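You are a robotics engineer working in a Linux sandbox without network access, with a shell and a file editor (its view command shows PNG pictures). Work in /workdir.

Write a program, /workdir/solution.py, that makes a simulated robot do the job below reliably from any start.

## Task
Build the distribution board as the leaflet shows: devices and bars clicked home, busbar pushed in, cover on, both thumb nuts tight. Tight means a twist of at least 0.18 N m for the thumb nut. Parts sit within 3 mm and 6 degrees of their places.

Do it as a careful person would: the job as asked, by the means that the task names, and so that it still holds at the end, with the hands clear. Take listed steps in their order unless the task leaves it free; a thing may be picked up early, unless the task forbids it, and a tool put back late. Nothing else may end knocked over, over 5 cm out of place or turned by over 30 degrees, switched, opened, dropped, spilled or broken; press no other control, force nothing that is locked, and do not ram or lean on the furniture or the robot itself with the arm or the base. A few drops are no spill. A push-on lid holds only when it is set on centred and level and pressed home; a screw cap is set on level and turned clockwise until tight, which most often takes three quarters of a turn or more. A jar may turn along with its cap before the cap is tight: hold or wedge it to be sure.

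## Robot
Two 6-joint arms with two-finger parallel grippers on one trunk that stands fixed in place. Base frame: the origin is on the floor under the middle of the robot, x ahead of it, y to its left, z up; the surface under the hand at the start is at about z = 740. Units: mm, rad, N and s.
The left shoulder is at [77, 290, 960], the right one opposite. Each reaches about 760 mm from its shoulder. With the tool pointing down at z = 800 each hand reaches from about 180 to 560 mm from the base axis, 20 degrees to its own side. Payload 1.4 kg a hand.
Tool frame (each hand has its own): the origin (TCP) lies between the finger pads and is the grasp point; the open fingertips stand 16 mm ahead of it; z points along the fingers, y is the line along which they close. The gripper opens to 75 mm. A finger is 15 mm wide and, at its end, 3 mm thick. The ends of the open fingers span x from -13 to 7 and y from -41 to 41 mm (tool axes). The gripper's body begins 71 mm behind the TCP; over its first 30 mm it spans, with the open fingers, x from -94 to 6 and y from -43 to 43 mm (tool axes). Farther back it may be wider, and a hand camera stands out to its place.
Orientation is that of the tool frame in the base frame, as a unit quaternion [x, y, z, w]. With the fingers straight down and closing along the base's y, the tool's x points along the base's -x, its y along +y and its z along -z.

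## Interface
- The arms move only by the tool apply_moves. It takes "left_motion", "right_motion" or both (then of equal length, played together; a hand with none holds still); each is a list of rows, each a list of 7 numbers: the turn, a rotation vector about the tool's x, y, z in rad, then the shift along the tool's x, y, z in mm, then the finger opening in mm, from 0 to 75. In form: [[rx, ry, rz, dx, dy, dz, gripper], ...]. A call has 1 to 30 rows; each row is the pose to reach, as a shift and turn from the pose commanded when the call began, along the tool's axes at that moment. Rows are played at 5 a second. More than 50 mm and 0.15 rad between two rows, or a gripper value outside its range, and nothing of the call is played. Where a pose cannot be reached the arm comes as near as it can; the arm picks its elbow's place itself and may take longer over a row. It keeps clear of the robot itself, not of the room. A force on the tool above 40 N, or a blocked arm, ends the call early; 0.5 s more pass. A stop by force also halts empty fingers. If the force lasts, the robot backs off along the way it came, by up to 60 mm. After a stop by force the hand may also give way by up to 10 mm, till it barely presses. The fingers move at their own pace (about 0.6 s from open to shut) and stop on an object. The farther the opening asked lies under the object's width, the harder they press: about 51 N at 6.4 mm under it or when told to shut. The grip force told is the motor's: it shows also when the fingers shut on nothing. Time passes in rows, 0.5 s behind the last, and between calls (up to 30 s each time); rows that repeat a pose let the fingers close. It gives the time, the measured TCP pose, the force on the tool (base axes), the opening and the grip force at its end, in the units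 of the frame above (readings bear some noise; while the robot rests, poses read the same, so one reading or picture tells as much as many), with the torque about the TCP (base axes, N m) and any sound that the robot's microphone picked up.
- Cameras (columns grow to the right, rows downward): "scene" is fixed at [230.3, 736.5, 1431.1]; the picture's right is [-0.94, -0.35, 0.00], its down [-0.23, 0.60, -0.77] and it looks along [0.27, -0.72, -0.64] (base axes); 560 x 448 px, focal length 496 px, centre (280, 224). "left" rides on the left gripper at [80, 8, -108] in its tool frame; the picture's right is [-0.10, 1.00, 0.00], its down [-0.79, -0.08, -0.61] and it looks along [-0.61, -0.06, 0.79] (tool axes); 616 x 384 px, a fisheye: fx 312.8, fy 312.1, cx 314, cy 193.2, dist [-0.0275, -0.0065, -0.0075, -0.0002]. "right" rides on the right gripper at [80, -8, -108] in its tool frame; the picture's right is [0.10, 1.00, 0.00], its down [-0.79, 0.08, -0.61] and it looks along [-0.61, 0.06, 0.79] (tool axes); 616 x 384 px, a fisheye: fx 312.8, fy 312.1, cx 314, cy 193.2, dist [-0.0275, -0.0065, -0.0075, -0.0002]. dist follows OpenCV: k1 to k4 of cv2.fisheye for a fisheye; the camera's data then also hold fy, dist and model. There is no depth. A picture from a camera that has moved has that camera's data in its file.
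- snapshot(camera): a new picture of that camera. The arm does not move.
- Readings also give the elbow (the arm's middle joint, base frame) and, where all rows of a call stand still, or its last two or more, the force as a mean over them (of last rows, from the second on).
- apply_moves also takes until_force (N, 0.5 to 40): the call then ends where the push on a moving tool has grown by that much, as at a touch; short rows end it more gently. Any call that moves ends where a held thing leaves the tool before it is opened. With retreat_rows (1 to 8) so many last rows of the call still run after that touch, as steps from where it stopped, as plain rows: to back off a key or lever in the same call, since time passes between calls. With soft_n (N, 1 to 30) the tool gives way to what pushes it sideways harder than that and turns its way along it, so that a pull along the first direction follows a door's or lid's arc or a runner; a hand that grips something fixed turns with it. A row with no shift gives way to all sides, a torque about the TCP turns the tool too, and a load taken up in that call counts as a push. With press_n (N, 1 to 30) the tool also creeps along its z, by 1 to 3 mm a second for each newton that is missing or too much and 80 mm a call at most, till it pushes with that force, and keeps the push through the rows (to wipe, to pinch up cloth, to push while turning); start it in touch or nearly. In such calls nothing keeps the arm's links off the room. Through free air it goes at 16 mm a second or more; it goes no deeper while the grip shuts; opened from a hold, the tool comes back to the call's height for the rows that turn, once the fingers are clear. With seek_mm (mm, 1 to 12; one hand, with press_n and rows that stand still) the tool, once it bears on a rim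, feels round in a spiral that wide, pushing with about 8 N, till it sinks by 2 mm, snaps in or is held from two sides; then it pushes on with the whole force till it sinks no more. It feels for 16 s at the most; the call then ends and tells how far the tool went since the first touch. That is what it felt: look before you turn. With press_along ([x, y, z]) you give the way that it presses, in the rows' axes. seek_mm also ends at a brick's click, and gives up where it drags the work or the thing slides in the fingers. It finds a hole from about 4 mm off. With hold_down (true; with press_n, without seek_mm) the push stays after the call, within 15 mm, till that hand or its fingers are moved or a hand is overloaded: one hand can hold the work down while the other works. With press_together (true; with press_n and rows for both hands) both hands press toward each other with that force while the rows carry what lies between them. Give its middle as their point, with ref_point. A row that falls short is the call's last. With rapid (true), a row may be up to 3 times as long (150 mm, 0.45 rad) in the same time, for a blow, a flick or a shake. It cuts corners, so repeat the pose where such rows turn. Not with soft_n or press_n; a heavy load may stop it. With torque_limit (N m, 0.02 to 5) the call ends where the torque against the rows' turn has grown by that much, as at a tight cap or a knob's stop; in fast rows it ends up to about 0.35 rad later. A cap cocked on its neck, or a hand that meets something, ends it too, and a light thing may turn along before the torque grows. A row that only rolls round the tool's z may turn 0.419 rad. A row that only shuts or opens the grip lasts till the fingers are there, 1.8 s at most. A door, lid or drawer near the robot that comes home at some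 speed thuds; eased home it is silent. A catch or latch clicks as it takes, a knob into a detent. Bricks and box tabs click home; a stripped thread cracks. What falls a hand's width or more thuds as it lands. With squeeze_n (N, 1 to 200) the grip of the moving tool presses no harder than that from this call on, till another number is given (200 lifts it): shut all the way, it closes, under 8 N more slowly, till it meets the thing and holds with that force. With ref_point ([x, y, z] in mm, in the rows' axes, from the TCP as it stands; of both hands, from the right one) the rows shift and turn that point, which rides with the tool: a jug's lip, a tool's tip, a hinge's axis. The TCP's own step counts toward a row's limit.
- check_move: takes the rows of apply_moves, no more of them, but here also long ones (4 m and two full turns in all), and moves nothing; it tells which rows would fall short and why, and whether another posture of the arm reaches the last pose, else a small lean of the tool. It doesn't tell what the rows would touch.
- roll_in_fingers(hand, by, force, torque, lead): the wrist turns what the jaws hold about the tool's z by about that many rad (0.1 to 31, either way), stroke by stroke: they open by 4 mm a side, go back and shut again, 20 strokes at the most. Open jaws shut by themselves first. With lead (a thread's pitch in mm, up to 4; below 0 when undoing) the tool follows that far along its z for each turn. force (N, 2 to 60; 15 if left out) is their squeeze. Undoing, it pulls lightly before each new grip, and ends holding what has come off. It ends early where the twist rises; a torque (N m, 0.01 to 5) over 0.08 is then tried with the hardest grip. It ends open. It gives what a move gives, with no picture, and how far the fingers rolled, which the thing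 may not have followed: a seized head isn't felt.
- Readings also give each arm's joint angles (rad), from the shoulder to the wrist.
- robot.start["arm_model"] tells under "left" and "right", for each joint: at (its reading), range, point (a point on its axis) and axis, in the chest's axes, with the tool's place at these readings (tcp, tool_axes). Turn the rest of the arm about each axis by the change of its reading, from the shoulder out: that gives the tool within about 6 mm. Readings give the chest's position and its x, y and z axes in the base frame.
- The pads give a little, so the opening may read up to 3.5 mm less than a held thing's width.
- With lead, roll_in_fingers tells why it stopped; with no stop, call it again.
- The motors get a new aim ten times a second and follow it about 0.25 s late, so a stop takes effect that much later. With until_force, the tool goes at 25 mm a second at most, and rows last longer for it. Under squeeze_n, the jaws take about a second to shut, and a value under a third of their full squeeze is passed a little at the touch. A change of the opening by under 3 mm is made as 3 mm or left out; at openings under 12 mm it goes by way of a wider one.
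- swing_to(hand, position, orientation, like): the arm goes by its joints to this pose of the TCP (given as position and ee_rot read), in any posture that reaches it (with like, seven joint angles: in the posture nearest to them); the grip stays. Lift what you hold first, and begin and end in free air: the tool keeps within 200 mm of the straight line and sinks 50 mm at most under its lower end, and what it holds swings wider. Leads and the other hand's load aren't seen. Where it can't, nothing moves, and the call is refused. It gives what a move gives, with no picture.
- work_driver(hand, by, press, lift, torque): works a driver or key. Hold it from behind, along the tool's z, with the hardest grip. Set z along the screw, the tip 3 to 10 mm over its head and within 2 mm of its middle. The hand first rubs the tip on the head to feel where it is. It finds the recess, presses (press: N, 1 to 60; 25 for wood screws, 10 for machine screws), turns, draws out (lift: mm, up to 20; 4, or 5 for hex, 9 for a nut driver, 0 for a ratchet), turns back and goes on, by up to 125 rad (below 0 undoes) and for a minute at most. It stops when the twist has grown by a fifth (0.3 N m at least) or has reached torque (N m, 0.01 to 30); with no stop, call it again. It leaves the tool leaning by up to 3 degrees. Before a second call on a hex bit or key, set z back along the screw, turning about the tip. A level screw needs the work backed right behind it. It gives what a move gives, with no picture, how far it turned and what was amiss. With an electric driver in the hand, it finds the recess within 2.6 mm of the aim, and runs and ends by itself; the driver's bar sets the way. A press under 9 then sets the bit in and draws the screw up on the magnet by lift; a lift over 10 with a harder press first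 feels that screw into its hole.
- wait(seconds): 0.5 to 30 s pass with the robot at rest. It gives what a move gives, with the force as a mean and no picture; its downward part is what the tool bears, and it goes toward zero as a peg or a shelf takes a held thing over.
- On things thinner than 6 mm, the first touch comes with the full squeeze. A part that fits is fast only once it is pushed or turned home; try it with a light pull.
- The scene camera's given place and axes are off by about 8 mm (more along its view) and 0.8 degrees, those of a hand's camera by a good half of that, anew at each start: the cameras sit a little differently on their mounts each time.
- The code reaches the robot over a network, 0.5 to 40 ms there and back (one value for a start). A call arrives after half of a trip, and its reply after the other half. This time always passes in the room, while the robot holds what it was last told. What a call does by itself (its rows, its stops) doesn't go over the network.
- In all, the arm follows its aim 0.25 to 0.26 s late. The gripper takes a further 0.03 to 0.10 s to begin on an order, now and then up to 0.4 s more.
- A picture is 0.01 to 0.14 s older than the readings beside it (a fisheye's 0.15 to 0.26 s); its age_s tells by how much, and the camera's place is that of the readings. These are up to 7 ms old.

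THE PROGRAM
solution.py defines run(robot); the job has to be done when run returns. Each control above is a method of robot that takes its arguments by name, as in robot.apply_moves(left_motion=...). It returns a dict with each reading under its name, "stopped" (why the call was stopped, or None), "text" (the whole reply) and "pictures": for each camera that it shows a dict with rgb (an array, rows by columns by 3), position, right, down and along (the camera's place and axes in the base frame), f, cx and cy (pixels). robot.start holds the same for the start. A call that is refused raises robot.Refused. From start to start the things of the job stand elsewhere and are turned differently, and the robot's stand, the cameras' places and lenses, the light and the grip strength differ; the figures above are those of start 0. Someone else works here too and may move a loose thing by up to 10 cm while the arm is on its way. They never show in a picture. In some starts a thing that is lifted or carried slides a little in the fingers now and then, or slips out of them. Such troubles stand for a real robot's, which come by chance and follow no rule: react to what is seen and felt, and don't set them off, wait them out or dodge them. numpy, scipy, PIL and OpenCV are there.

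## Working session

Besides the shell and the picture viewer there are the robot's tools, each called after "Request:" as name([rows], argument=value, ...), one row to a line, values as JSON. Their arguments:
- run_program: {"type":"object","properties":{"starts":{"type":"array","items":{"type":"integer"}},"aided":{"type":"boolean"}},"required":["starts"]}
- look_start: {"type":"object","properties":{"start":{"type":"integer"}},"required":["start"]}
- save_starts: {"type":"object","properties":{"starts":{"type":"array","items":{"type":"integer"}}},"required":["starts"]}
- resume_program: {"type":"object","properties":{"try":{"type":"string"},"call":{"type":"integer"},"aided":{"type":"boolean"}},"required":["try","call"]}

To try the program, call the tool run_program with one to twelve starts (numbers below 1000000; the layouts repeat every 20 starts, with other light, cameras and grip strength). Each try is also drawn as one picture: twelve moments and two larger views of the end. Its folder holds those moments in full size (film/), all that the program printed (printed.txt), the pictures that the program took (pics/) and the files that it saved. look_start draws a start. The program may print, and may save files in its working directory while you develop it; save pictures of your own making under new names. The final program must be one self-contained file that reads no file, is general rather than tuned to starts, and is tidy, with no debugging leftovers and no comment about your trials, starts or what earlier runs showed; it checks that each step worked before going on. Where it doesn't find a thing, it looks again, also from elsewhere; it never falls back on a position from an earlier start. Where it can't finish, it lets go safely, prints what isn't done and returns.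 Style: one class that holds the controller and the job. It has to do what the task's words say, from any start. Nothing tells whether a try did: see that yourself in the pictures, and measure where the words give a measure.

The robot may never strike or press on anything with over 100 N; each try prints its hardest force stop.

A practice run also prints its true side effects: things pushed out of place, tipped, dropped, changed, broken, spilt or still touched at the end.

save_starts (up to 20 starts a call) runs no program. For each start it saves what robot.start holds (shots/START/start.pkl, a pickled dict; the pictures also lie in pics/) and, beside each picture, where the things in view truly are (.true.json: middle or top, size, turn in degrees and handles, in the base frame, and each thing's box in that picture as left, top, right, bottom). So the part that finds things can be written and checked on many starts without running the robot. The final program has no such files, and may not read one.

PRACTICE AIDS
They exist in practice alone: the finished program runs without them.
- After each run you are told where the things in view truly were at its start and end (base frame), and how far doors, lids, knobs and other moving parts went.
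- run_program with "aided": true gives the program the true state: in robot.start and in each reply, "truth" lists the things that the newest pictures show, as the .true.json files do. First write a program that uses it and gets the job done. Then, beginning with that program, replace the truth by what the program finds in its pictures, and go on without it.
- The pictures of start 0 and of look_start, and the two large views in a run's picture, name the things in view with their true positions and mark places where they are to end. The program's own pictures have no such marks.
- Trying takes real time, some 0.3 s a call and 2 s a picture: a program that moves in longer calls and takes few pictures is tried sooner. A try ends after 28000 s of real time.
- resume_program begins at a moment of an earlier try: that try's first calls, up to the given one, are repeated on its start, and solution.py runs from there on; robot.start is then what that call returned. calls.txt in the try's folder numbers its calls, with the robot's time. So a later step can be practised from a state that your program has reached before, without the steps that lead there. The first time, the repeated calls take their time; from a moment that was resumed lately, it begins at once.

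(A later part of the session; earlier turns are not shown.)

```bash
cd /workdir && cat src/c_vision.py src/d_arm.py
```

```text
# ---------------------------------------------------------------- the gripper, in the tool frame

FINGER_FRONT = 6.5
FINGER = np.array([[16, -4.5, 2.2], [14, -6.5, 3.0], [2, -17.3, 5.1], [-10, -25.2, 7.2], [-46, -50.5, 22.0],
                   [-52, -58, 23.0], [-65, -92, 23.5]])  # sections: z, rear x, thickness
PAD_GIVE = 2.1  # how far shut fingers press into each other


def finger_sections(opening, side):
    return np.array([[(x, side * (opening / 2 + y), z) for x in (rear, FINGER_FRONT) for y in (0, thick)]
                     for z, rear, thick in FINGER])


def gripper_mask(lens, mount, opening):
    """Pixels that show neither the gripper nor the dark rim of the lens."""
    hidden = np.zeros(lens.size[::-1], np.uint8)
    lumps = [[(x, y + d, z) for x in (-90, -40, 0) for d in (0, 11) for z in (-62, -100)] for y in range(-44, 44, 11)]
    lumps.append([(x, y - opening / 2, z) for x in (-12, 7) for y in (-23, 0, 36) for z in (-58, -75)])
    for side in (-1, 1):
        sections = finger_sections(opening, side)
        lumps += [np.vstack(pair) for pair in zip(sections, sections[1:])]
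    for lump in lumps:
        pixels = project(lens, carry(inverse(mount), lump))
        cv2.fillConvexPoly(hidden, cv2.convexHull(np.round(pixels).astype(np.int32)), 1)
    rim = np.ones_like(hidden)
    cv2.circle(rim, tuple(int(c) for c in lens.centre), int(lens.focal[0] * 0.985), 0, -1)
    return cv2.dilate(hidden | rim, np.ones((5, 5), np.uint8), borderValue=1) == 0


# ---------------------------------------------------------------- colours and edges


def tones(rgb):
    """Log brightness and two log colour ratios."""
    red, green, blue = np.moveaxis(np.log(np.asarray(rgb, np.float32) + 14), -1, 0)
    return np.stack([(red + green + blue) / 3, 2 * (red - green), 1.2 * (red + green - 2 * blue) / 2], -1)


EDGE_WEIGHT = 0.3  # neighbouring samples of an edge err alike, so each counts little
PAINT_TONES = tones([COLOURS[name] for name in PAINTS])


def sample(image, pixels):
    pixels = np.asarray(pixels, np.float32)
    flat = pixels.reshape(-1, 2)
    padded = np.vstack([flat, np.zeros((-len(flat) % 1024, 2), np.float32)]).reshape(-1, 1024, 2)
    values = cv2.remap(image, padded, None, cv2.INTER_LINEAR, borderMode=cv2.BORDER_REPLICATE)
    return values.reshape(padded.size // 2, -1)[:len(flat)].reshape(pixels.shape[:-1] + image.shape[2:])


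def in_sight(view, pixels):
    column, row = np.round(np.moveaxis(pixels, -1, 0)).astype(int)
    return view.clear[np.clip(row, 0, view.clear.shape[0] - 1), np.clip(column, 0, view.clear.shape[1] - 1)]


def cast_scene(scene, directions):
    """Like cast, for a list of (shape, pose in the camera's frame); rays that miss get the table's paint."""
    count = len(directions)
    reach, paint, normal = np.full(count, np.inf), np.zeros(count, int), np.zeros((count, 3))
    owner = np.full(count, -1)
    for index, (form, pose) in enumerate(scene):
        middle = carry(pose, (form.low + form.high) / 2)
        aimed = np.flatnonzero(np.linalg.norm(np.cross(directions, middle), axis=1)
                               < np.linalg.norm(form.high - form.low) / 2)
        if len(aimed):
            near, colour, facing = cast(form, pose, directions[aimed])
            first = near < reach[aimed]
            rows = aimed[first]
            reach[rows], paint[rows], normal[rows], owner[rows] = near[first], colour[first], facing[first], index
    return reach, paint, normal, owner


def visible_edges(view, form, pose, others=(), spacing=3.0):
    """The edge samples of a shape that the view should show, with the contrast to expect across them."""
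    points = carry(pose, form.points)
    pixels = project(view.lens, points)
    ahead = project(view.lens, points + form.tangents @ pose[:3, :3].T) - pixels
    length = np.linalg.norm(ahead, axis=1)
    across = unit(ahead)[:, ::-1] * (1, -1)
    keep = np.flatnonzero(in_sight(view, pixels) & (length * np.linalg.norm(points, axis=1) > 90))
    offsets = np.array([-2.2, -0.3, 0.3, 2.2])
    cells = np.c_[np.round(pixels[keep] / spacing), form.source[keep]].astype(int)
    keep = keep[np.unique(cells @ np.array([1, 1 << 10, 1 << 20, 1 << 28, 1 << 31]), return_index=True)[1]]
    if not len(keep):
        return Record(index=keep, across=np.zeros((0, 2)), contrast=np.zeros((0, 3)), trust=np.zeros(0))
    probes = pixels[keep, None] + offsets[:, None] * across[keep, None]
    reach, paint, normal, owner = (v.reshape(len(keep), 4, *v.shape[1:]) for v in
                                   cast_scene([(form, pose), *others], rays(view.lens, probes).reshape(-1, 3)))
    distance = np.linalg.norm(points[keep], axis=1)

    def alike(i, j):
        return (paint[:, i] == paint[:, j]) & ((normal[:, i] * normal[:, j]).sum(1) > 0.7) & (owner[:, i] == owner[:, j])

    close = np.abs(reach[:, 1:3] - distance[:, None]) < 0.012 * distance[:, None] + 0.5
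    shown = close.any(1) & (reach[:, 1:3].min(1) > 0.975 * distance - 1) & ~alike(1, 2)
    painted = paint[:, 1] != paint[:, 2]
    wide = np.where(painted, (paint[:, 0] == paint[:, 1]) & (paint[:, 2] == paint[:, 3]), alike(0, 1) & alike(2, 3))
    shown &= wide & in_sight(view, probes).all(1)
    contrast = PAINT_TONES[paint[:, 2]] - PAINT_TONES[paint[:, 1]]
    trust = np.where(np.linalg.norm(contrast, axis=1) > 0.3, 1.0, 0.5)
    return Record(index=keep[shown], across=across[keep[shown]], contrast=contrast[shown], trust=trust[shown])


def edge_strength(step, contrast):
    """How well changes of tone fit the expected contrasts."""
    light, hue = contrast[..., 0], np.linalg.norm(contrast[..., 1:], axis=-1)
    along = (step[..., 1:] * unit(contrast[..., 1:])).sum(-1)
    bright = np.where(np.abs(light) > 0.6, np.maximum(step[..., 0] * np.sign(light), 0),
                      np.abs(step[..., 0]) * np.where(hue > 0.45, 0.5, 0.8))
    return np.where(hue > 0.45, np.maximum(along + np.minimum(bright, np.maximum(3 * along + 0.1, 0)), 0),
                    bright * np.exp(-np.linalg.norm(step[..., 1:], axis=-1) ** 2 / (0.1 + 2 * hue + bright) ** 2))


def find_edges(view, pixels, across, contrast, reach):
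    """Offsets along the normals to the best fitting edges of the picture, and their strengths from 0 to 1."""
    steps = np.arange(-reach - 1.5, reach + 1.6, 0.5)
    line = pixels[:, None] + steps[:, None] * across[:, None]
    along = across[:, None, ::-1] * (1.2, -1.2)
    profile = (sample(view.smooth, line) + sample(view.smooth, line + along) + sample(view.smooth, line - along)) / 3
    tone = tones(profile)
    strength = edge_strength(tone[:, 4:] - tone[:, :-4], contrast[:, None]) * in_sight(view, line[:, 2:-2])
    steps = steps[3:-3]
    peak = (strength[:, 1:-1] >= strength[:, :-2]) & (strength[:, 1:-1] > strength[:, 2:])
    merit = peak * strength[:, 1:-1] / (strength[:, 1:-1] + 0.25) * np.exp(-0.5 * (steps / reach) ** 2)
    best, rows = merit.argmax(1), np.arange(len(pixels))
    found = strength[rows, best + 1] * (merit[rows, best] > 0)
    # The place of the edge is taken from the plain colours, where blur is symmetric.
    change = profile[:, 4:] - profile[:, :-4]
    slope = np.maximum((change * unit(change[rows, best + 1])[:, None]).sum(-1), 0)
    window = np.clip(best[:, None] + 1 + np.arange(-3, 4), 0, slope.shape[1] - 1)
    weight = slope[rows[:, None], window]
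    weight = np.maximum(weight - 0.5 * weight.max(1, keepdims=True), 0) + 1e-6
    offset = (weight * (window - 1)).sum(1) / weight.sum(1) * 0.5 + steps[0]
    return offset, found ** 2 / (found ** 2 + 0.08 ** 2)


def pixel_slopes(lens, points, across):
    """Change of the pixels along their normals per shift (mm) and turn (rad) of points in the camera's frame."""
    here = project(lens, points)
    slide = np.stack([((project(lens, points + 0.05 * axis) - here) * across).sum(1) / 0.05 for axis in (X, Y, Z)], 1)
    return np.c_[slide, np.cross(points, slide)]


def adjoint(pose):
    """Turns a small shift and turn in a pose's own frame into one in the outer frame."""
    matrix = np.kron(np.eye(2), pose[:3, :3])
    matrix[:3, 3:] = np.cross(pose[:3, 3], pose[:3, :3].T).T
    return matrix


def edge_terms(view, form, pose, edges, reach):
    """Slopes (per step in the shape's own frame), offsets and weights that pull a shape onto the picture's edges."""
    if len(edges.index) < 3:
        return np.zeros((0, 6)), np.zeros(0), np.zeros(0)
    points = carry(pose, form.points[edges.index])
    offset, strength = find_edges(view, project(view.lens, points), edges.across, edges.contrast, reach)
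    return pixel_slopes(view.lens, points, edges.across) @ adjoint(pose), offset, strength * edges.trust


def robust(miss, scale):
    return 1 / (1 + (miss / scale) ** 2) ** 2


def firmness(frame_in_shape, millimetres, degrees):
    """How firmly a shape's pose is known, from its spreads along and about the axes of some frame."""
    weights = np.r_[np.broadcast_to(millimetres, 3), np.radians(np.broadcast_to(degrees, 3))] ** -2.0
    change = adjoint(inverse(frame_in_shape))
    return (change.T * weights) @ change


def fit_pose(views, form, pose, reaches, others=(), firm=None, expected=None):
    """Pulls a shape onto the edges of some pictures, against a firmness that holds it to an expected pose.
    Also tells how many of its edges were found, and how firmly they fix it."""
    firm = firmness(np.eye(4), 30, 10) if firm is None else firm
    for reach in reaches:
        terms, wanted = [], 10
        for view in views:
            into = inverse(view.camera)
            edges = visible_edges(view, form, into @ pose, [(other, into @ place) for other, place in others])
            terms.append(edge_terms(view, form, into @ pose, edges, reach))
            wanted += edges.trust.sum()
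        slopes, offsets, weights = (np.concatenate(column) for column in zip(*terms))
        back = np.zeros(6) if expected is None else untwist(inverse(pose) @ expected)
        step = np.zeros(6)
        for widen in (1.5, 1.5, 1, 1, 1):
            pull = weights * robust(slopes @ step - offsets, widen * max(reach / 2, 0.8))
            sharpness = EDGE_WEIGHT * (slopes.T * pull) @ slopes + firm
            step = np.linalg.solve(sharpness, EDGE_WEIGHT * (slopes.T * pull) @ offsets + firm @ back)
        pose = pose @ twist(step)
    return Record(pose=pose, score=pull.sum() / wanted, count=wanted, firm=sharpness)


def finger_outline(opening):
    """Points on the outline of the fingers as their camera sees it, with its direction and outward side."""
    opening = opening if opening > 1 else -PAD_GIVE
    depths = np.arange(15.0, -44, -2)
    rear, thick = (np.interp(-depths, -FINGER[:, 0], FINGER[:, column]) for column in (1, 2))
    samples = []
    for side in (-1, 1):
        lines = [(np.c_[0 * depths + FINGER_FRONT, side * (opening / 2 + thick), depths], side * Y)]
        if opening > 40:
            lines.append((np.c_[rear, 0 * depths + side * opening / 2, depths][1:], -X))
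        for line, outward in lines:
            samples += [(p, t, outward) for p, t in zip(line, unit(np.gradient(line, axis=0)))]
        samples += [((FINGER_FRONT, side * (opening / 2 + 1.1), FINGER[0, 0]), Y, Z)] * 4
    return np.array(samples).transpose(1, 0, 2)


def fit_mount(views, nominal):
    """The camera's true place on the tool, from the outline of the fingers in its pictures."""
    prior = np.diag(np.array([5, 5, 8, 0.008, 0.008, 0.008]) ** -2.0)
    tool = inverse(nominal)
    for reach in (24, 20, 14, 10, 6, 4, 3, 2, 2):
        terms = []
        for view in views:
            points, tangents, outward = finger_outline(view.opening)
            pixels, ahead, beyond = (project(view.lens, carry(tool, points + 0.1 * d)) for d in (0, tangents, outward))
            across = unit(ahead - pixels)[:, ::-1] * (1, -1)
            across *= np.sign(dot(beyond - pixels, across))[:, None]
            terms.append((pixel_slopes(view.lens, carry(tool, points), across),
                          *find_edges(view, pixels, across, np.tile(X, (len(points), 1)), reach)))
        slopes, offsets, weights = (np.concatenate(column) for column in zip(*terms))
        step = np.zeros(6)
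        for _ in range(5):
            pull = weights * robust(slopes @ step - offsets, max(reach / 2, 0.8))
            step = np.linalg.solve((slopes.T * pull) @ slopes + prior,
                                   (slopes.T * pull) @ offsets - prior @ untwist(tool @ nominal))
        tool = twist(step) @ tool
    return inverse(tool), pull.mean()


def rough_board_poses(view):
    """Likely poses of the board, from where the picture shows grey amid the table's colour."""
    tone = tones(view.smooth)
    warmth = np.clip((tone[..., 1] + tone[..., 2] - 0.45) / 0.25, -1, 1).astype(np.float32)
    ring = np.array([(x, y) for x in np.linspace(-1, 1, 13) for y in (-1, 1)]
                    + [(x, y) for x in (-1, 1) for y in np.linspace(-0.75, 0.75, 6)])
    points = np.vstack([np.c_[ring * (142, 77), 0 * ring[:, 0]], np.c_[ring * (160, 95), 0 * ring[:, 0] - PLATE]])
    places = np.array([(x, y, TABLE_TOP + PLATE) for x in range(380, 620, 6) for y in range(-220, 140, 6)])
    found = []
    for yaw in range(-114, -64, 3):
        pixels = project(view.lens, carry(inverse(view.camera), carry(turn(Z, yaw), points) + places[:, None]))
        score = (sample(warmth, pixels) * in_sight(view, pixels)) @ np.repeat((-1, 1), len(ring))
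        found.append((score.max(), shift(*places[score.argmax()]) @ turn(Z, yaw)))
    return [pose for _, pose in sorted(found, key=lambda entry: -entry[0])[:3]]
# ---------------------------------------------------------------- the arm
# Its angles are: heading, shoulder, elbow, wrist pitch, wrist sway and roll.

JOINTS = [0, 1, 3, 4, 5, 6]
STIFFNESS = np.array([80e3, 80e3, 80e3, 10e3, 10e3, 10e3])  # N mm per rad
# How far the readings may be off: joint offsets, sag of shoulder, pitch and sway, the arm's foot, the tool.
ERROR_SPREAD = np.r_[np.radians([1.0, 0.7, 0.7, 4.0, 1.5, 4.0, 0.4, 0.9, 0.7]),
                     4.0, 4.0, 4.0, np.radians([0.5, 0.5, 0.01]), 1.5, 1.5, 2.0, np.radians([0.5, 0.5, 0.5])]


def chain_of(model, chest):
    """The measures and angle limits of an arm from the robot's model of it."""
    point, axis = np.array(model["point"])[JOINTS] + chest, np.array(model["axis"])[JOINTS]
    tool = frame(np.transpose(model["tool_axes"]), model["tcp"] + chest)
    wrist = point[5] + axis[5] * (axis[5] @ (point[4] - point[5]))
    chain = Record(foot=np.r_[point[0, :2], point[1, 2]], lead=np.linalg.norm((point[1] - point[0])[:2]),
                   links=np.linalg.norm(np.diff([*point[1:4], wrist], axis=0), axis=1),
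                   wrist=carry(inverse(tool), wrist))
    angles = angles_of(chain, tool)
    nudged = tool_pose(chain, angles + 0.01 * np.eye(6))
    sense = np.sign((untwist(nudged @ inverse(tool))[:, 3:] * axis).sum(1))
    travel = np.array(model["range"])[JOINTS] - np.array(model["at"])[JOINTS, None]
    chain.limits = np.sort(angles[:, None] + sense[:, None] * travel).T
    return chain


def joint_points(chain, angles):
    """Places of shoulder, elbow, pitch joint and wrist."""
    heading, slopes = angles[..., :1], np.cumsum(angles[..., 1:4], -1)[..., None]
    outward = np.cos(heading) * X + np.sin(heading) * Y
    links = chain.links[:, None] * (np.sin(slopes) * outward[..., None, :] + np.cos(slopes) * Z)
    return np.cumsum(np.concatenate([(chain.foot + chain.lead * outward)[..., None, :], links], -2), -2)


def tool_pose(chain, angles):
    points = joint_points(chain, angles)
    heading, sway, roll = angles[..., :1], angles[..., 4:5], angles[..., 5:]
    side, link = np.cos(heading) * Y - np.sin(heading) * X, unit(points[..., 3, :] - points[..., 2, :])
    back, ahead = np.cross(side, link), np.cos(sway) * link + np.sin(sway) * side
    front = np.cos(roll) * back + np.sin(roll) * np.cross(ahead, back)
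    pose = np.zeros(angles.shape[:-1] + (4, 4)) + np.eye(4)
    pose[..., :3, :3] = np.stack([front, np.cross(ahead, front), ahead], -1)
    pose[..., :3, 3] = points[..., 3, :] - pose[..., :3, :3] @ chain.wrist
    return pose


def angles_of(chain, pose):
    """The inverse of tool_pose; out of reach the arm comes out stretched."""
    wrist = pose[..., :3, :3] @ chain.wrist + pose[..., :3, 3] - chain.foot
    front, ahead = pose[..., :3, 0], pose[..., :3, 2]
    outward = unit(wrist * (1, 1, 0))
    side = np.cross(Z, outward)
    link = unit(ahead - dot(ahead, side)[..., None] * side)
    joint = wrist - chain.links[2] * link
    far, high, (upper, fore) = dot(joint, outward) - chain.lead, joint[..., 2], chain.links[:2]
    elbow = np.arccos(np.clip((far ** 2 + high ** 2 - upper ** 2 - fore ** 2) / (2 * upper * fore), -1, 1))
    shoulder = np.arctan2(far, high) - np.arctan2(fore * np.sin(elbow), upper + fore * np.cos(elbow))
    pitch = np.pi - np.arctan2(dot(link, outward), -link[..., 2]) - shoulder - elbow
    back = np.cross(side, link)
    return np.stack([np.arctan2(outward[..., 1], outward[..., 0]), shoulder, elbow, pitch,
                     np.arcsin(dot(ahead, side)), np.arctan2(dot(front, np.cross(ahead, back)), dot(front, back))], -1)


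def slack(chain, angles):
    """Radians to the nearest joint limit; a nearly stretched elbow counts as one."""
    room = np.minimum(angles - chain.limits[0], chain.limits[1] - angles).min(-1)
    return np.minimum(room, angles[..., 2] - 0.3)


def joint_errors(errors, angles):
    loads = np.sin([angles[..., 1] - 0.6, angles[..., 1:4].sum(-1), angles[..., 4]])
    return errors[:6] + np.moveaxis(loads, 0, -1) * errors[6:9] @ np.eye(6)[[1, 3, 4]]


def foot_error(chain, errors):
    return shift(*chain.foot) @ twist(errors[9:15]) @ shift(*-chain.foot)


def true_pose(chain, errors, angles):
    """Where the tool really is when the motors read these angles."""
    return foot_error(chain, errors) @ tool_pose(chain, angles + joint_errors(errors, angles)) @ twist(errors[15:])


def motor_angles(chain, errors, pose):
    """The inverse of true_pose."""
    angles = angles_of(chain, inverse(foot_error(chain, errors)) @ pose @ inverse(twist(errors[15:])))
    return angles - joint_errors(errors, angles - joint_errors(errors, angles))


def aim_beyond(chain, errors, angles, point, force):
    """How far the soft motors must aim beyond some angles for a point of the tool to exert a force."""
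    points = true_pose(chain, errors, angles + 1e-4 * np.eye(7, 6)) @ np.r_[point, 1]
    return (points[:6] - points[6])[:, :3] / 1e-4 @ force / STIFFNESS


def calibrate(arms, board):
    """Fits both arms' errors to their sightings of the board, and returns the board's pose."""
    size = len(ERROR_SPREAD)
    for _ in range(4):
        matrix = np.diag(np.r_[1e-4, 1e-4, 1, np.tile(ERROR_SPREAD ** -2, len(arms))])
        pull = -np.concatenate([np.zeros(3)] + [arm.errors / ERROR_SPREAD ** 2 for arm in arms])
        for number, arm in enumerate(arms):
            if not arm.sightings:
                continue
            angles, seen, whiten = (np.array(column) for column in zip(*arm.sightings))

            def misses(errors, pose):
                steps = untwist(inverse(pose) @ true_pose(arm.chain, errors, angles) @ arm.mount @ seen)
                return (whiten @ steps[..., None])[..., 0]

            miss = misses(arm.errors, board)
            slopes = np.stack([misses(arm.errors, board @ twist(step)) - miss for step in 1e-4 * np.eye(6)[[0, 1, 5]]]
                              + [misses(arm.errors + step, board) - miss for step in 1e-4 * np.eye(size)], -1) / 1e-4
            weighted = slopes / np.sqrt(1 + dot(miss, miss) / 25)[:, None, None]
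            rows = np.r_[0:3, 3 + number * size + np.arange(size)]
            matrix[np.ix_(rows, rows)] += np.einsum("nki,nkj->ij", weighted, slopes)
            pull[rows] -= np.einsum("nki,nk->i", weighted, miss)
        step = np.linalg.solve(matrix, pull)
        board = board @ twist([step[0], step[1], 0, 0, 0, step[2]])
        for arm, change in zip(arms, step[3:].reshape(-1, size)):
            arm.errors = arm.errors + change
    return board


# ---------------------------------------------------------------- keeping clear of things

HOVER = 45.0  # how far the fingers stand back from a grip for the last look
SPARE = 10.0  # how much wider than a part the fingers open


@functools.cache
def finger_balls(opening):
    """Points (x, y, z, 0) on both fingers."""
    depths = np.r_[16:-12:-4.0, -14:-66:-8.0]
    rear, thick = (np.interp(-depths, -FINGER[:, 0], FINGER[:, column]) for column in (1, 2))
    return np.array([(x, side * (opening / 2 + y), z, 0) for side in (-1, 1) for z, r, t in zip(depths, rear, thick)
                     for x in np.linspace(r, FINGER_FRONT, 3 + int(-r / 12)) for y in (0, t)])


def hand_balls(camera):
    """Balls (x, y, z, radius) that cover the gripper's body, its motor and the camera."""
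    body = [(x, y, z, 10) for x in np.linspace(-85, -5, 6) for y in np.linspace(-35, 35, 5) for z in (-73, -88)]
    body += [(x, y, -54, 2) for x in (-91, -74) for y in np.linspace(-48, 48, 9)]
    motor = [(-44, 0, z, 32) for z in (-115, -140)]
    return np.array(body + motor + [(87, camera[1], -117, 19)] + [(x, 0, -118, 10) for x in (0, 20, 40, 60)])


def arm_balls(chain, angles):
    """Balls in the base frame that cover the forearm and the wrist."""
    points = joint_points(chain, angles)
    blend = np.array([[0, 1, 0, 0], [0, 0.7, 0.3, 0], [0, 0.45, 0.55, 0], [0, 0.2, 0.8, 0], [0, 0, 1, 0], [0, 0, 0, 1]])
    side = np.cos(angles[0]) * Y - np.sin(angles[0]) * X
    motor = points[3] + 55 * np.cross(unit(points[3] - points[2]), side)
    return np.c_[np.vstack([blend @ points, motor]), [45, 40, 40, 40, 45, 42, 42]]


def carry_balls(pose, balls):
    return np.c_[carry(pose, balls[:, :3]), balls[:, 3]]


def swept(balls):
    """Balls that ride on the tool, along its way to a grip."""
    return np.vstack([balls - (0, 0, back, 0) for back in (0, HOVER / 2, HOVER)])


def solids_of(items):
    """All the solid boxes of some (shape, pose) pairs."""
    return Record(centre=np.vstack([carry(pose, form.centre[form.solid]) for form, pose in items]),
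                  axes=np.vstack([pose[:3, :3] @ form.axes[form.solid] for form, pose in items]),
                  half=np.vstack([form.half[form.solid] for form, _ in items]))


def clearance(solids, balls, enough=25.0):
    """The least gap between balls and solids, if it is less than enough."""
    low, high = (balls[:, :3] - balls[:, 3:]).min(0), (balls[:, :3] + balls[:, 3:]).max(0)
    extent = (np.abs(solids.axes) @ solids.half[..., None])[..., 0] + enough
    near = ((solids.centre + extent > low) & (solids.centre - extent < high)).all(1)
    if not near.any():
        return enough
    nearby = Record(centre=solids.centre[near], axes=solids.axes[near], half=solids.half[near])
    return min(enough, (gaps(nearby, balls[:, :3]) - balls[:, 3:]).min())


# ---------------------------------------------------------------- ways to hold a part

PAD = np.array([-1.0, 0, 9])  # the middle of a fingertip's pad
TIP = np.array([1.0, 0, 16])
PAD_POINTS = np.array([(x, 0, z) for z in np.arange(15.0, -12, -2) for x in np.arange(6.0, -26, -2)
                       if x > np.interp(-z, -FINGER[:, 0], FINGER[:, 1])])


def grips_of(sort):
    """Tool poses in a part's frame that hold it, with their widths and a cost that grows as the pads touch less."""
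    grips = []
    own = solids_of([(sort.form, np.eye(4))])
    for axis, width, places in sort.holds:
        ahead = -X if axis[2] else -Z
        square = frame(np.c_[np.cross(axis, ahead), axis, ahead], (0, 0, 0))
        balls = swept(np.vstack([finger_balls(width + SPARE), hand_balls((0, 0, 0))]))
        for place, pitch, flip in itertools.product(places, range(-180, 180, 5), (0, 180)):
            pose = shift(*place) @ turn(axis, pitch) @ square @ turn(Z, flip) @ shift(*-PAD)
            if min((stance @ pose)[2, 2] for stance in sort.stances) > -0.4:
                continue
            touch = min((gaps(own, carry(pose, PAD_POINTS + side * (width / 2 - 1) * Y)).min(1) < 0).sum()
                        for side in (-1, 1))
            room = clearance(own, carry_balls(pose, balls), SPARE / 2) if touch >= 10 else 0
            if room > 1.5:
                grips.append((pose, width, (25 / touch) ** 2 + (3 / room) ** 3))
    poses, widths, costs = (np.array(column) for column in zip(*grips))
    return Record(poses=poses, widths=widths, costs=costs)


def penalty(room, least, easy):
    """A cost that is 1 where there is easy room, and endless where there is less than the least."""
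    return np.where(room > least, (easy / np.maximum(room, least)) ** 2, np.inf)
```

```bash
cd /workdir && cat src/e_detect.py src/n_find.py
```

```text
# ---------------------------------------------------------------- telling paints apart


def balanced(rgb, clear):
    """A smoothed picture whose exposure and colour cast give the table its usual colour."""
    smooth = cv2.GaussianBlur(rgb.astype(np.float32), (0, 0), 0.6)
    warmth = tones(smooth[clear])[:, 1:].sum(1)
    table = np.median(smooth[clear][warmth >= min(0.45, np.percentile(warmth, 98))], 0)
    return smooth * np.float32(COLOURS["table"] / (table + 1))


def paint_looks():
    """The tones of each paint on a side and on a top, and matrices that scale a miss by their spread."""
    colours = np.array(list(COLOURS.values()))
    expected = tones([colours * (0.71, 0.62, 0.51) + 4, colours * (1.04, 0.98, 0.93) + 28])
    expected[:, 0] = PAINT_TONES[0]
    hue, along = np.linalg.norm(expected[..., 1:], axis=-1), unit(expected * (0, 1, 1))
    spreads = (0.28, 0.07, 0.04) + hue[..., None] * (0, 0.2, 0.05)
    spreads[:, 0] = 0.3, 0.06, 0.025
    return expected, np.float32(np.stack([X + 0 * along, along, np.cross(X, along)], -2) / spreads[..., None])


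LIT_TONES, TONE_SCALES = paint_looks()
TONE_PEAKS = np.abs(np.linalg.det(TONE_SCALES))


def likelihood(tone, paint, top):
    miss = np.einsum("...ij,...j->...i", TONE_SCALES[top, paint], tone - LIT_TONES[top, paint])
    return TONE_PEAKS[top, paint] / (1 + dot(miss, miss) / 6) ** 4.5


# ---------------------------------------------------------------- searching the table
# All views are laid over each other on a grid; a top face shows in the same place only on the layer at its height.

CELL, LAYER, FAR = 4.0, 7, 500.0
GRID = np.stack(np.meshgrid(np.arange(100, 900, CELL), np.arange(-760, 760, CELL), [TABLE_TOP], indexing="ij"), -1)[:, :, 0]


def covers(view, points):
    """Pixels of points in the base frame, and which of them the view shows near enough."""
    points = carry(inverse(view.camera), points)
    pixels = project(view.lens, points)
    return pixels, in_sight(view, pixels) & (np.linalg.norm(points, axis=-1) < FAR)


def paint_maps(views, layer):
    """For each paint, how clearly it shows at one height above each cell of the grid."""
    maps, count = np.zeros((len(PAINTS), *GRID.shape[:2]), np.float32), np.full(GRID.shape[:2], 0.5)
    for view in views:
        pixels, shown = covers(view, GRID + layer * LAYER * Z)
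        if shown.any():
            tone = tones(sample(view.smooth, pixels[shown]))
            chances = np.array([likelihood(tone, paint, 1) for paint in range(len(PAINTS))])
            maps[:, shown] += chances / (chances.max(0) + 2)
            count += shown
    maps /= count
    maps[1:] = np.sqrt(maps[1:]) - maps[0]
    maps[0] = np.minimum(2 * maps[0], 1)
    return maps


def pattern(form, stance):
    """A shape from above: places, layers, paints and weights of spots on it and on the table around it.
    The first spot lies deepest inside its outline."""
    corners = carry(stance, form.corners)[..., :2].reshape(-1, 2)
    xs, ys = np.meshgrid(*(np.arange(low - 10, high + 10, 2.0) for low, high in zip(corners.min(0), corners.max(0))))
    spots = np.c_[xs.ravel(), ys.ravel(), np.zeros(xs.size)]
    directions = unit(spots - 9000 * Z)
    reach, paint, _ = cast(form, shift(z=-9000) @ stance, directions)
    inside, outside = (ndimage.distance_transform_edt(mask.reshape(xs.shape)).ravel() for mask in (reach < np.inf, reach == np.inf))
    on, around = (rows[(np.arange(count) * 0.618 % 1 * len(rows)).astype(int)]
                  for rows, count in ((np.flatnonzero(inside), 60), (np.flatnonzero((outside > 2) & (outside < 4.5)), 30)))
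    on[0] = inside.argmax()
    layers = np.round((9000 + reach[on] * directions[on, 2]) / LAYER).astype(int)
    weights = np.bincount(paint[on])[paint[on]] ** -0.5
    return Record(spots=spots[np.r_[on, around]], layers=np.r_[layers, [0] * 30], paints=np.r_[paint[on], [0] * 30],
                  weights=np.r_[weights / weights.sum(), [1 / 60] * 30])


def scan(maps, wanted, cells, yaws):
    """How well a pattern fits with its first spot on each of some cells, and the pose that fits best there."""
    turns = np.array([turn(Z, yaw) @ shift(*-wanted.spots[0]) for yaw in yaws])
    scores = []
    for pose in turns:
        steps = np.round(carry(pose, wanted.spots) / CELL).astype(int)
        offsets = np.c_[wanted.layers, wanted.paints, steps[:, :2]] @ maps.strides // maps.itemsize
        scores.append(maps.take(cells[:, None] + offsets, mode="wrap") @ wanted.weights)
    poses = turns[np.argmax(scores, 0)]
    poses[:, :3, 3] += GRID.reshape(-1, 3)[cells]
    return np.max(scores, 0), poses


def likely_parts(maps, sort, cells, count):
    """For each stance and each quarter of the turns, some separate places where a sort of part fits best."""
    for stance in sort.stances:
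        wanted = pattern(sort.form, stance)
        for first in range(0, 360 // min(len(sort.twins), 4) if stance[2, 2] > 0.9 else 360, 90):
            scores, poses = scan(maps, wanted, cells, range(first, first + 90, 10))
            middles = poses @ stance @ np.r_[sort.middle, 1]
            for _ in range(count):
                best = scores.argmax()
                if scores[best] > 0.5:
                    yield Record(sort=sort, pose=poses[best] @ stance)
                scores[np.linalg.norm(middles - middles[best], axis=1) < 22] = 0


def table_outline(maps):
    """The corners of the table top, as far as it was seen."""
    patches = ndimage.label(maps[0, 0] > 0.9)[0]
    largest = patches == np.bincount(patches[patches > 0]).argmax()
    return cv2.convexHull(np.float32(GRID[largest][:, :2]))


def within(outline, points):
    """How far inside an outline some points lie."""
    return np.array([cv2.pointPolygonTest(outline, (float(x), float(y)), True) for x, y, _ in points])


def find_leaflet(maps):
    """The pose of the leaflet, from the straight edge along which it stands on the table."""
    spots = np.array([(x, y, 0) for x in (0, -8) for y in np.arange(-200, 201, 10)]
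                     + [(x, y * side, 0) for y in (202, 220) for x in range(4, 44, 4) for side in (-1, 1)])
    inside = (spots[:, 0] >= 0) & (np.abs(spots[:, 1]) < 210)
    wanted = Record(spots=np.vstack([(-4, 0, 0), spots]), layers=[0] * (len(spots) + 1), paints=[0] * (len(spots) + 1),
                    weights=np.r_[0, np.where(inside, -1, 1)] / inside.sum())
    scores, poses = scan(maps, wanted, np.flatnonzero((GRID[..., 0] > 620) & (np.abs(GRID[..., 1]) < 350)), range(-25, 26))
    return poses[scores.argmax()]


# ---------------------------------------------------------------- weighing a guess


def views_of(views, point, count):
    """The nearest views that show a point."""
    showing = [view for view in views if covers(view, point)[1]]
    return sorted(showing, key=lambda view: np.linalg.norm(view.camera[:3, 3] - point))[:count]


def colour_gain(view, form, pose, others, stride=1):
    """How much better a shape explains a view's colours than what lies behind it, and the area in which it shows.
    Each square millimetre adds about 1 to the gain where the paint is right, and -1 where the table shows."""
    into = inverse(view.camera)
    corners = project(view.lens, carry(into @ pose, form.corners.reshape(-1, 3)))
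    ranges = (np.arange(max(low, 0), min(high + 1, size), stride)
              for low, high, size in zip(corners.min(0).astype(int), corners.max(0), view.lens.size))
    pixels = np.stack(np.meshgrid(*ranges), -1).reshape(-1, 2).astype(int)
    pixels = pixels[in_sight(view, pixels)]
    directions = rays(view.lens, pixels)
    reach, paint, normal = cast(form, into @ pose, directions)
    hit = np.isfinite(reach)
    behind, backdrop, facing, _ = cast_scene([(other, into @ place) for other, place in others], directions[hit])
    tone, up = tones(view.smooth[pixels[hit, 1], pixels[hit, 0]]), view.camera[2, :3]
    area = (reach[hit] < behind + 2) * (stride * reach[hit] / view.lens.focal[0]) ** 2
    own, rival = likelihood(tone, paint[hit], (normal[hit] @ up > 0.7) * 1), likelihood(tone, backdrop, (facing @ up > 0.7) * 1)
    return np.array([area @ np.log((own + 2) / (rival + 2)) / 4.5, area.sum()])


def grounded(sort, pose):
    """The nearest pose in which a part rests on the table."""
    stance = max(sort.stances, key=lambda candidate: candidate[2, :3] @ pose[2, :3])
    spin = pose[:3, :3] @ stance[:3, :3].T
    rested = turn(Z, np.degrees(np.arctan2(spin[1, 0] - spin[0, 1], spin[0, 0] + spin[1, 1]))) @ stance
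    return shift(*(carry(pose, sort.middle) - carry(rested, sort.middle))[:2], TABLE_TOP) @ rested


def middle_of(part):
    return carry(part.pose, part.sort.middle)


def on_table(sort, pose, millimetres, degrees):
    """The firmness of a part that may be elsewhere on the table but stays level with it."""
    return firmness(inverse(pose) @ shift(*carry(pose, sort.middle)), (millimetres, millimetres, 1.5), (0.3, 0.3, degrees))


def glance(guess, views, others):
    """A quick measure of how well a guess explains the colours in some views."""
    gains = [colour_gain(view, guess.sort.form, guess.pose, others, 3) for view in views_of(views, middle_of(guess), 4)]
    guess.gain, area = sum(gains, np.zeros(2)) / (len(gains) + 0.1)
    return guess.gain / (area + 1)


def examine(guess, views, others):
    """Fits a guess to each view that shows it. Gives a part with the shares of its colours and edges that were found."""
    sort, views = guess.sort, views_of(views, middle_of(guess), 8)
    fits = [fit_pose([view], sort.form, guess.pose, (8, 5, 3, 2), others, on_table(sort, guess.pose, 6, 6), guess.pose) for view in views]
    gain, area = np.mean([colour_gain(view, sort.form, fit.pose, others) for view, fit in zip(views, fits)], 0)
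    step = np.median([untwist(inverse(guess.pose) @ fit.pose) for fit in fits], 0)
    return Record(sort=sort, pose=grounded(sort, guess.pose @ twist(step)), gain=gain, colours=gain / (area + 1),
                  edges=np.average([fit.score for fit in fits], weights=[fit.count for fit in fits]),
                  sights=[(view, fit.pose) for view, fit in zip(views, fits)])


def plausible(part):
    return part.edges > 0.3 and part.colours > 0.15


def mark_evidence(view, pose):
    """Above zero where a view shows yellow or green on a mark at a pose, and below where it should but does not."""
    pixels, shown = covers(view, carry(pose, list(itertools.product(range(-4, 5, 2), (-1.5, 0, 1.5), (-1, 0, 1)))))
    tone = tones(sample(view.smooth, pixels))
    tint = np.sort(np.clip(np.minimum(tone[:, 2], 1) - tone[:, 1], 0, 0.6))[-10:].mean()
    return shown.all() * max(unit(view.camera[:3, 3] - pose[:3, 3]) @ pose[:3, 2], 0) * (tint - 0.15)


def identify(part, sorts, others):
    """Gives a part the sort and the way round, among those with its outline, that its views show best.
    Tells by how much that way round leads."""
    mark, options = part.sort.mark, []
    for sort in {sort.name: sort for sort in sorts if np.allclose(sort.form.high, part.sort.form.high)}.values():
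        for flip in mark.flips if mark else [UPRIGHT]:
            evidence = sum(colour_gain(view, sort.form, pose @ flip, others)[0] / 400
                           + (mark_evidence(view, pose @ flip @ mark.pose) if mark else 0) for view, pose in part.sights)
            options.append((evidence, sort, flip))
    options.sort(key=lambda option: -option[0])
    evidence, part.sort, flip = options[0]
    part.pose, part.sights = grounded(part.sort, part.pose @ flip), [(view, pose @ flip) for view, pose in part.sights]
    return evidence - options[1][0] if mark else np.inf


def clash(form, pose, other, place):
    """Whether two shapes take up the same room."""
    if apart(pose, place)[0] > 500:
        return False
    return any(gaps(outer, carry(step, (inner.corners + inner.centre[:, None]).reshape(-1, 3) / 2)).min() < -1
               for inner, outer, step in ((form, other, inverse(place) @ pose), (other, form, inverse(pose) @ place)))


def detect(views, maps, cells, wanted, known):
    """Finds parts of the wanted sorts among known things: the largest first, each against the rivals for its place."""
    found, wanted = [], list(wanted)
    for count in (3, 6, 12):
        others = known + [(part.sort.form, part.pose) for part in found]
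        free = cells[gaps(solids_of(others), GRID.reshape(-1, 3)[cells] + 6 * Z).min(1) > 5]
        guesses = [guess for sort in {sort.name: sort for sort in wanted}.values() for guess in likely_parts(maps, sort, free, count)
                   if not any(clash(sort.form, guess.pose, *other) for other in others) and glance(guess, views, others) > 0.15]
        guesses.sort(key=lambda guess: -guess.gain)
        while guesses:
            first = guesses[0]
            rivals = [guess for guess in guesses if guess is first or guess.gain > 0.5 * first.gain
                      and clash(guess.sort.form, guess.pose, first.sort.form, first.pose)][:8]
            best = max((examine(guess, views, others) for guess in rivals), key=lambda part: part.gain * part.edges)
            if best.edges > 0.2:
                identify(best, wanted, others)
                best = examine(best, views, others)
            guesses = [guess for guess in guesses if not any(guess is rival for rival in rivals)]
            SEEN.append(best)  # dev
            if plausible(best):
                found.append(best)
                others.append((best.sort.form, best.pose))
                wanted.pop([sort is best.sort for sort in wanted].index(True))
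                guesses = [guess for guess in guesses if any(sort is guess.sort for sort in wanted)
                           and not clash(guess.sort.form, guess.pose, *others[-1])]
    return found
SEEN = []  # dev
    # ---- finding the parts

    def survey(self, arm):
        """Takes pictures of an arm's half of the table from all sides."""
        views = []
        for x, y, heading, lean in STATIONS:
            tool = shift(x, y * arm.side, TABLE_TOP + 200) @ turn(Z, heading * arm.side) @ turn(Y, lean) @ DOWN
            if self.travel(arm, motor_angles(arm.chain, arm.errors, tool), 0):
                views.append(self.snap(arm))
        return views
```

```bash
cd /workdir && cat src/m_job.py
```

```text
# ---------------------------------------------------------------- the controller

DOWN = turn(Y, 180)
SKEWS = (0, -12, 12, -24, 24)  # degrees by which closing fingers may turn a part that is hard to reach
STRETCH = 138.0  # how far the aim may lie from the tool before the arm counts as blocked
FLEX = 0.8  # how far the arm bends, unseen by its readings, under a light touch
TIGHT = 0.45  # N m on a thumb nut: what is asked, and what the joints' friction may add to the reading
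REGRIP = 6.0  # the cost of setting a part down and taking it anew
# Where the left hand takes pictures of the table: x, y, heading and lean. The right hand mirrors them.
STATIONS = [(280, 100, 0, 0), (280, 260, 0, 0), (520, 160, 90, 20), (560, 360, 120, 20), (260, 460, 15, 0),
            (400, 520, -60, 0), (440, 400, -90, 20), (520, 440, -90, 20), (560, 240, -120, 20)]


def aimed_cameras(target, direction, distance, spins):
    """Camera poses, at several spins, that look along a direction and show a target clear of the shut fingers."""
    ahead = unit(np.asarray(direction, float))
    across = unit(np.cross(ahead, Y if abs(ahead[1]) < 0.9 else X))
    sight = frame(np.c_[across, np.cross(ahead, across), ahead], target - distance * ahead)
    return np.array([sight @ turn(Z, spin) @ turn(X, -19) for spin in spins])


def skewed(tools, degrees):
    """Tool poses turned about the upright through their pads."""
    turned = turn(Z, degrees) @ tools
    turned[..., :3, 3] += ((tools - turned) @ np.r_[PAD, 1])[..., :3]
    return turned


class BoardBuilder:
    """Drives the two arms and builds the distribution board."""

    def __init__(self, robot):
        self.robot = robot
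        self.reading = robot.start
        self.arms = [self.new_arm("right", -1), self.new_arm("left", 1)]
        self.board = shift(500, -50, TABLE_TOP + PLATE) @ turn(Z, -90)
        self.leaflet = (LEAFLET_STAND, shift(665, -50, TABLE_TOP))
        self.unknown = [(CLUTTER, np.eye(4))]
        self.loose = []
        self.mounted = []
        self.missing = []
        self.mishaps = []
        self.clicks = 0

    def new_arm(self, name, side):
        start = self.robot.start
        picture = start["pictures"][name]
        arm = Record(name=name, side=side, errors=np.zeros(len(ERROR_SPREAD)), sightings=[], held=None, grip=np.eye(4),
                     chain=chain_of(start["arm_model"][name], np.array(start["chest position"])), trim=np.zeros(6),
                     opening=min(start[name + "_width"], 75), lens=lens_of(picture), doubt=1.0, parked=False)
        arm.aim = self.read_pose(arm)
        axes = np.transpose([picture[key] for key in ("right", "down", "along")])
        arm.mount = inverse(arm.aim) @ frame(axes, picture["position"])
        arm.balls = hand_balls(arm.mount[:3, 3])
        return arm

    # ---- readings

    def note(self, reply):
        self.reading = {**self.reading, **reply}
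        self.clicks += any(line.startswith("heard") and ("snap" in line or "click" in line) for line in reply["text"].splitlines())

    def read(self, arm, what):
        return np.array(self.reading[f"{arm.name}_{what}"], float)

    def read_pose(self, arm):
        return frame(Rotation.from_quat(self.read(arm, "ee_rot")).as_matrix(), self.read(arm, "position"))

    def angles(self, arm):
        return angles_of(arm.chain, self.read_pose(arm))

    def tool(self, arm):
        return true_pose(arm.chain, arm.errors, self.angles(arm))

    def pose(self, arm):
        """The pose of the held part, or else of the tool."""
        return self.tool(arm) @ inverse(arm.grip)

    def posture(self, arm, pose):
        """The motor angles that give the held part, or else the tool, a pose."""
        return motor_angles(arm.chain, arm.errors, pose @ arm.grip)

    # ---- moving

    def play(self, arm, path, openings=None, **options):
        """Plays rows of motor angles; tells whether they all ran."""
        poses = tool_pose(arm.chain, np.array(path))
        openings = np.broadcast_to(arm.opening if openings is None else openings, len(poses))
        for first in range(0, len(poses), 24):
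            batch = slice(first, first + 24)
            steps = untwist(inverse(arm.aim) @ poses[batch])
            rows = np.c_[steps[:, 3:], steps[:, :3], openings[batch]].tolist()
            self.note(self.robot.apply_moves(**{arm.name + "_motion": rows}, **options))
            arm.aim, arm.opening = poses[batch][-1], rows[-1][-1]
            self.log_move(arm, rows, options)  # dev
            if self.reading["stopped"] or "out of reach" in self.reading["text"]:
                arm.aim, arm.doubt = self.read_pose(arm), 1.0
                return False
        return True

    def hold(self, arm, rows=1, opening=None):
        return self.play(arm, [angles_of(arm.chain, arm.aim)] * rows, opening)

    def rows_along(self, arm, postures, step):
        """Spaces rows along a list of postures so that the tool goes about a step per row."""
        poses = tool_pose(arm.chain, postures)
        moves = untwist(inverse(poses[:-1]) @ poses[1:])
        effort = np.maximum(np.linalg.norm(moves[:, :3], axis=1), 340 * np.linalg.norm(moves[:, 3:], axis=1)) / step
        total = np.r_[0, np.cumsum(effort + 1e-6)]
        marks = np.linspace(0, total[-1], int(total[-1]) + 2)[1:]
        return np.stack([np.interp(marks, total, column) for column in postures.T], 1)

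    def aim_at(self, arm, angles, step=12.0, **options):
        return self.play(arm, self.rows_along(arm, np.linspace(angles_of(arm.chain, arm.aim), angles, 9), step), **options)

    def glide(self, arm, pose, step=12.0, **options):
        """Moves a short way, keeping the correction that the last settling found."""
        return self.aim_at(arm, self.posture(arm, pose) + arm.trim, step, **options)

    def servo(self, arm, pose):
        """Glides to a pose, corrects the aim for the joints' friction, and returns how far off the pose was."""
        if not self.glide(arm, pose):
            return np.full(3, 99.0)
        arm.trim = np.clip(arm.trim + 0.7 * (self.posture(arm, pose) - self.angles(arm)), -0.04, 0.04)
        self.log("servo", self.pose(arm)[:3, 3] - pose[:3, 3], untwist(inverse(pose) @ self.pose(arm))[3:] * 57.3)  # dev
        return self.pose(arm)[:3, 3] - pose[:3, 3]

    def settle(self, arm, pose, tolerance, tries=6):
        """Moves a short way through free air, as closely as asked."""
        for _ in range(tries):
            miss = np.linalg.norm(self.servo(arm, pose) * (1, 1, 0.6))
            if not tolerance < miss < 50:
                break
        return miss < tolerance + 3

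    def push(self, arm, pose, force, point=(0, 0, 0), step=24.0):
        """Aims for a pose, and so far beyond it that a point of what is carried exerts a force there.
        Tells whether the whole force could be had."""
        angles = self.posture(arm, pose) + arm.trim
        beyond = aim_beyond(arm.chain, arm.errors, angles, carry(inverse(arm.grip), point), np.asarray(force, float))
        stretch = apart(*tool_pose(arm.chain, np.array([angles, angles + beyond])))[0]
        beyond *= STRETCH / max(stretch, STRETCH)
        return self.aim_at(arm, np.clip(angles + beyond, *arm.chain.limits + [[0.02], [-0.02]]), step) and stretch < STRETCH

    def furniture(self):
        return [(TABLE, np.eye(4)), (TRUNK, np.eye(4)), self.leaflet] + self.unknown

    def fixtures(self, mounted=None):
        return [(BOARD, self.board)] + [(part.sort.form, self.board @ part.seat) for part in mounted or self.mounted]

    def things(self, without=None, mounted=None):
        return self.fixtures(mounted) + [(part.sort.form, part.pose) for part in self.loose if part is not without]

    def obstacles(self, without=None, mounted=None):
        return solids_of(self.furniture() + self.things(without, mounted))

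    def gap(self, arm, angles, solids, balls):
        """The clearance of the arm, with balls that ride on its tool, at some motor angles."""
        return min(clearance(solids, carry_balls(true_pose(arm.chain, arm.errors, angles), balls)),
                   clearance(solids, arm_balls(arm.chain, angles + arm.errors[:6])))

    def riding_balls(self, arm, openings):
        """Balls on the hand, with its fingers at some openings, and on what it holds."""
        if not arm.held:
            return np.vstack([arm.balls] + [finger_balls(round(opening))[::3] for opening in openings])
        points = carry(inverse(arm.grip), arm.held.sort.form.points[::4])
        return np.vstack([arm.balls, finger_balls(arm.width)[::3], np.c_[points, 0 * points[:, 0]]])

    def route(self, arm, goal, opening):
        """Postures that rise, cross over what is in the way and descend, with their clearances, or None."""
        start, solids = angles_of(arm.chain, arm.aim), self.obstacles()
        balls = [self.riding_balls(arm, openings) for openings in (np.linspace(arm.opening, opening, 4), [arm.opening], [opening])]
        ends = np.array([self.gap(arm, start, solids, balls[1]), self.gap(arm, goal, solids, balls[2])])
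        heights = tool_pose(arm.chain, np.array([start, goal]))[:, 2, 3]
        for margin, rise in itertools.product((18, 8) if ends[1] > 0 else (), (0, 20, 45, 75, 110, 150, 200, 260)):
            tops = [self.raised(arm, angles, heights.min() + rise - height) for angles, height in zip((start, goal), heights)]
            legs = [self.rows_along(arm, np.linspace(*leg, 21), 14) for leg in (tops, (start, tops[0]), (tops[1], goal))]
            room = []
            for leg, riding, needed in zip(legs, balls, [margin, *np.minimum(ends - 2, margin)]):
                room.append(list(itertools.takewhile(lambda gap: gap > needed,
                                                     (self.gap(arm, angles, solids, riding) for angles in leg))))
                if len(room[-1]) < len(leg):
                    break
            else:
                return [legs[1], legs[0], legs[2]], np.concatenate([room[1], room[0], room[2]])
        self.log("NO ROUTE", ends)  # dev
        return None

    def travel(self, arm, goal, opening=None):
        """Moves to a posture, slowly where it is tight; the fingers move only where they are clear."""
        if arm.parked and not all(other.parked or self.park(other) for other in self.arms):
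            return False
        opening = arm.opening if opening is None else opening
        route = self.route(arm, goal, opening)
        if route is None:
            return False
        (rising, crossing, sinking), room = route
        postures = np.vstack([angles_of(arm.chain, arm.aim), rising, crossing, sinking])
        steps = ndimage.minimum_filter1d(np.clip(2.4 * room - 10, 12, 42), 3)
        path = self.rows_along(arm, postures, steps)
        risen, crossed = (np.abs(path - leg[-1]).sum(1).argmin() for leg in (rising, crossing))
        if opening != arm.opening:
            path = np.insert(path, [crossed] * max(0, 4 - crossed + risen), path[crossed], axis=0)
        arm.trim, arm.parked = np.zeros(6), False
        if not self.play(arm, path, np.where(np.arange(len(path)) > risen, opening, arm.opening)):
            if "robot's body" in self.reading["text"]:
                self.play(arm, [angles_of(arm.chain, shift(35) @ arm.aim)])
            return False
        self.trust_reading(arm)
        return True

    def trust_reading(self, arm):
        """A stop leaves the commanded pose unknown; it is learnt again from the mean of readings in free air."""
        arm.aim = arm.aim @ twist(arm.doubt * untwist(inverse(arm.aim) @ self.read_pose(arm)))
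        arm.doubt /= 1 + arm.doubt

    def raised(self, arm, angles, rise):
        """A posture with the tool higher up, drawn in and turned as far as the joints demand."""
        if rise <= 0:
            return angles
        pose = shift(z=rise) @ tool_pose(arm.chain, angles)
        inward = unit((arm.chain.foot - pose[:3, 3]) * (1, 1, 0))
        for drawn in range(0, 200, 5):
            higher = angles_of(arm.chain, shift(*drawn * inward) @ pose)
            if higher[2] > 0.35:
                break
        return np.clip(higher, arm.chain.limits[0] + 0.04, arm.chain.limits[1] - 0.04)

    def park(self, arm):
        rest = motor_angles(arm.chain, arm.errors, shift(250, 470 * arm.side, 980) @ DOWN)
        arm.parked = arm.parked or any(self.travel(arm, rest) for _ in range(3))
        return arm.parked

    # ---- looking

    def snap(self, arm):
        """Takes a picture with a hand's camera, once the arm has come to rest."""
        self.hold(arm)
        reply = self.robot.snapshot(camera=arm.name)
        self.note(reply)
        opening = float(self.read(arm, "width"))
        view = Record(arm=arm, lens=arm.lens, opening=opening, angles=self.angles(arm), camera=self.tool(arm) @ arm.mount,
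                      smooth=cv2.GaussianBlur(reply["pictures"][arm.name]["rgb"].astype(np.float32), (0, 0), 0.6),
                      clear=gripper_mask(arm.lens, arm.mount, opening))
        self.log_view(view, reply)  # dev
        return view

    def look_at(self, arm, target, direction, distance):
        """Takes a picture of a point from a direction, or returns None where the arm cannot."""
        tools = aimed_cameras(np.asarray(target, float), direction, distance, range(0, 360, 12)) @ inverse(arm.mount)
        postures = motor_angles(arm.chain, arm.errors, tools)
        postures = postures[slack(arm.chain, postures) > 0.08]
        solids, balls = self.obstacles(), np.vstack([arm.balls, finger_balls(0)[::3]])
        for angles in sorted(postures, key=lambda posture: np.abs(posture - self.angles(arm)).max()):
            if self.gap(arm, angles, solids, balls) > 20 and self.travel(arm, angles, 0):
                return self.snap(arm)
        return None

    def sight_board(self, view):
        """Finds the board in a view and refines the arms' calibration with it."""
        arm, best = view.arm, Record(score=0)
        guesses = [self.board] if arm.sightings else []
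        for attempt in range(10):
            if attempt == len(guesses):
                guesses += [view.camera @ turn(axis, degrees) @ inverse(view.camera) @ pose
                            for pose in rough_board_poses(view)[:2]
                            for axis, degrees in ((X, 0), (X, 1), (Y, 1), (X, -1), (Y, -1))]
            best = max(best, fit_pose([view], BOARD, guesses[attempt], (14, 10, 7, 5, 3, 2, 2)), key=lambda fit: fit.score)
            if best.score > 0.55:
                break
        self.log("board", arm.name, attempt, best.score, best.pose[:3, 3])  # dev
        if best.score < 0.5:
            return False
        spread = np.linalg.inv(best.firm) + np.linalg.inv(firmness(np.eye(4), 0.7, 0.1))
        arm.sightings.append((view.angles, inverse(view.camera) @ best.pose, np.linalg.cholesky(np.linalg.inv(spread)).T))
        self.board = calibrate(self.arms, self.board)
        return True

    def calibrate_arm(self, arm):
        """Finds the camera's place on the hand and the errors of the arm's readings; returns the views of the board."""
        outlines, views = [], []
        for opening in (75, 0):
            self.travel(arm, motor_angles(arm.chain, arm.errors, shift(300, 400 * arm.side, 950) @ DOWN), opening)
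            self.hold(arm, 3)
            outlines.append(self.snap(arm))
            outlines[-1].clear = np.ones_like(outlines[-1].clear)
        nominal = arm.mount  # dev
        arm.mount, score = fit_mount(outlines, arm.mount)
        self.log("mount", arm.name, score, untwist(inverse(nominal) @ arm.mount) * [1, 1, 1, 57, 57, 57])  # dev
        for x, y, distance in ((0.5, -0.3, 350), (0.9, -0.8, 300), (0.9, 0.1, 300), (0.2, 0.4, 290), (0, -0.4, 280),
                               (0.2, -1.0, 280)):
            view = self.look_at(arm, self.board[:3, 3], (x, y * arm.side, -1), distance)
            if view:
                self.sight_board(view)
                views.append(view)
        return views
```

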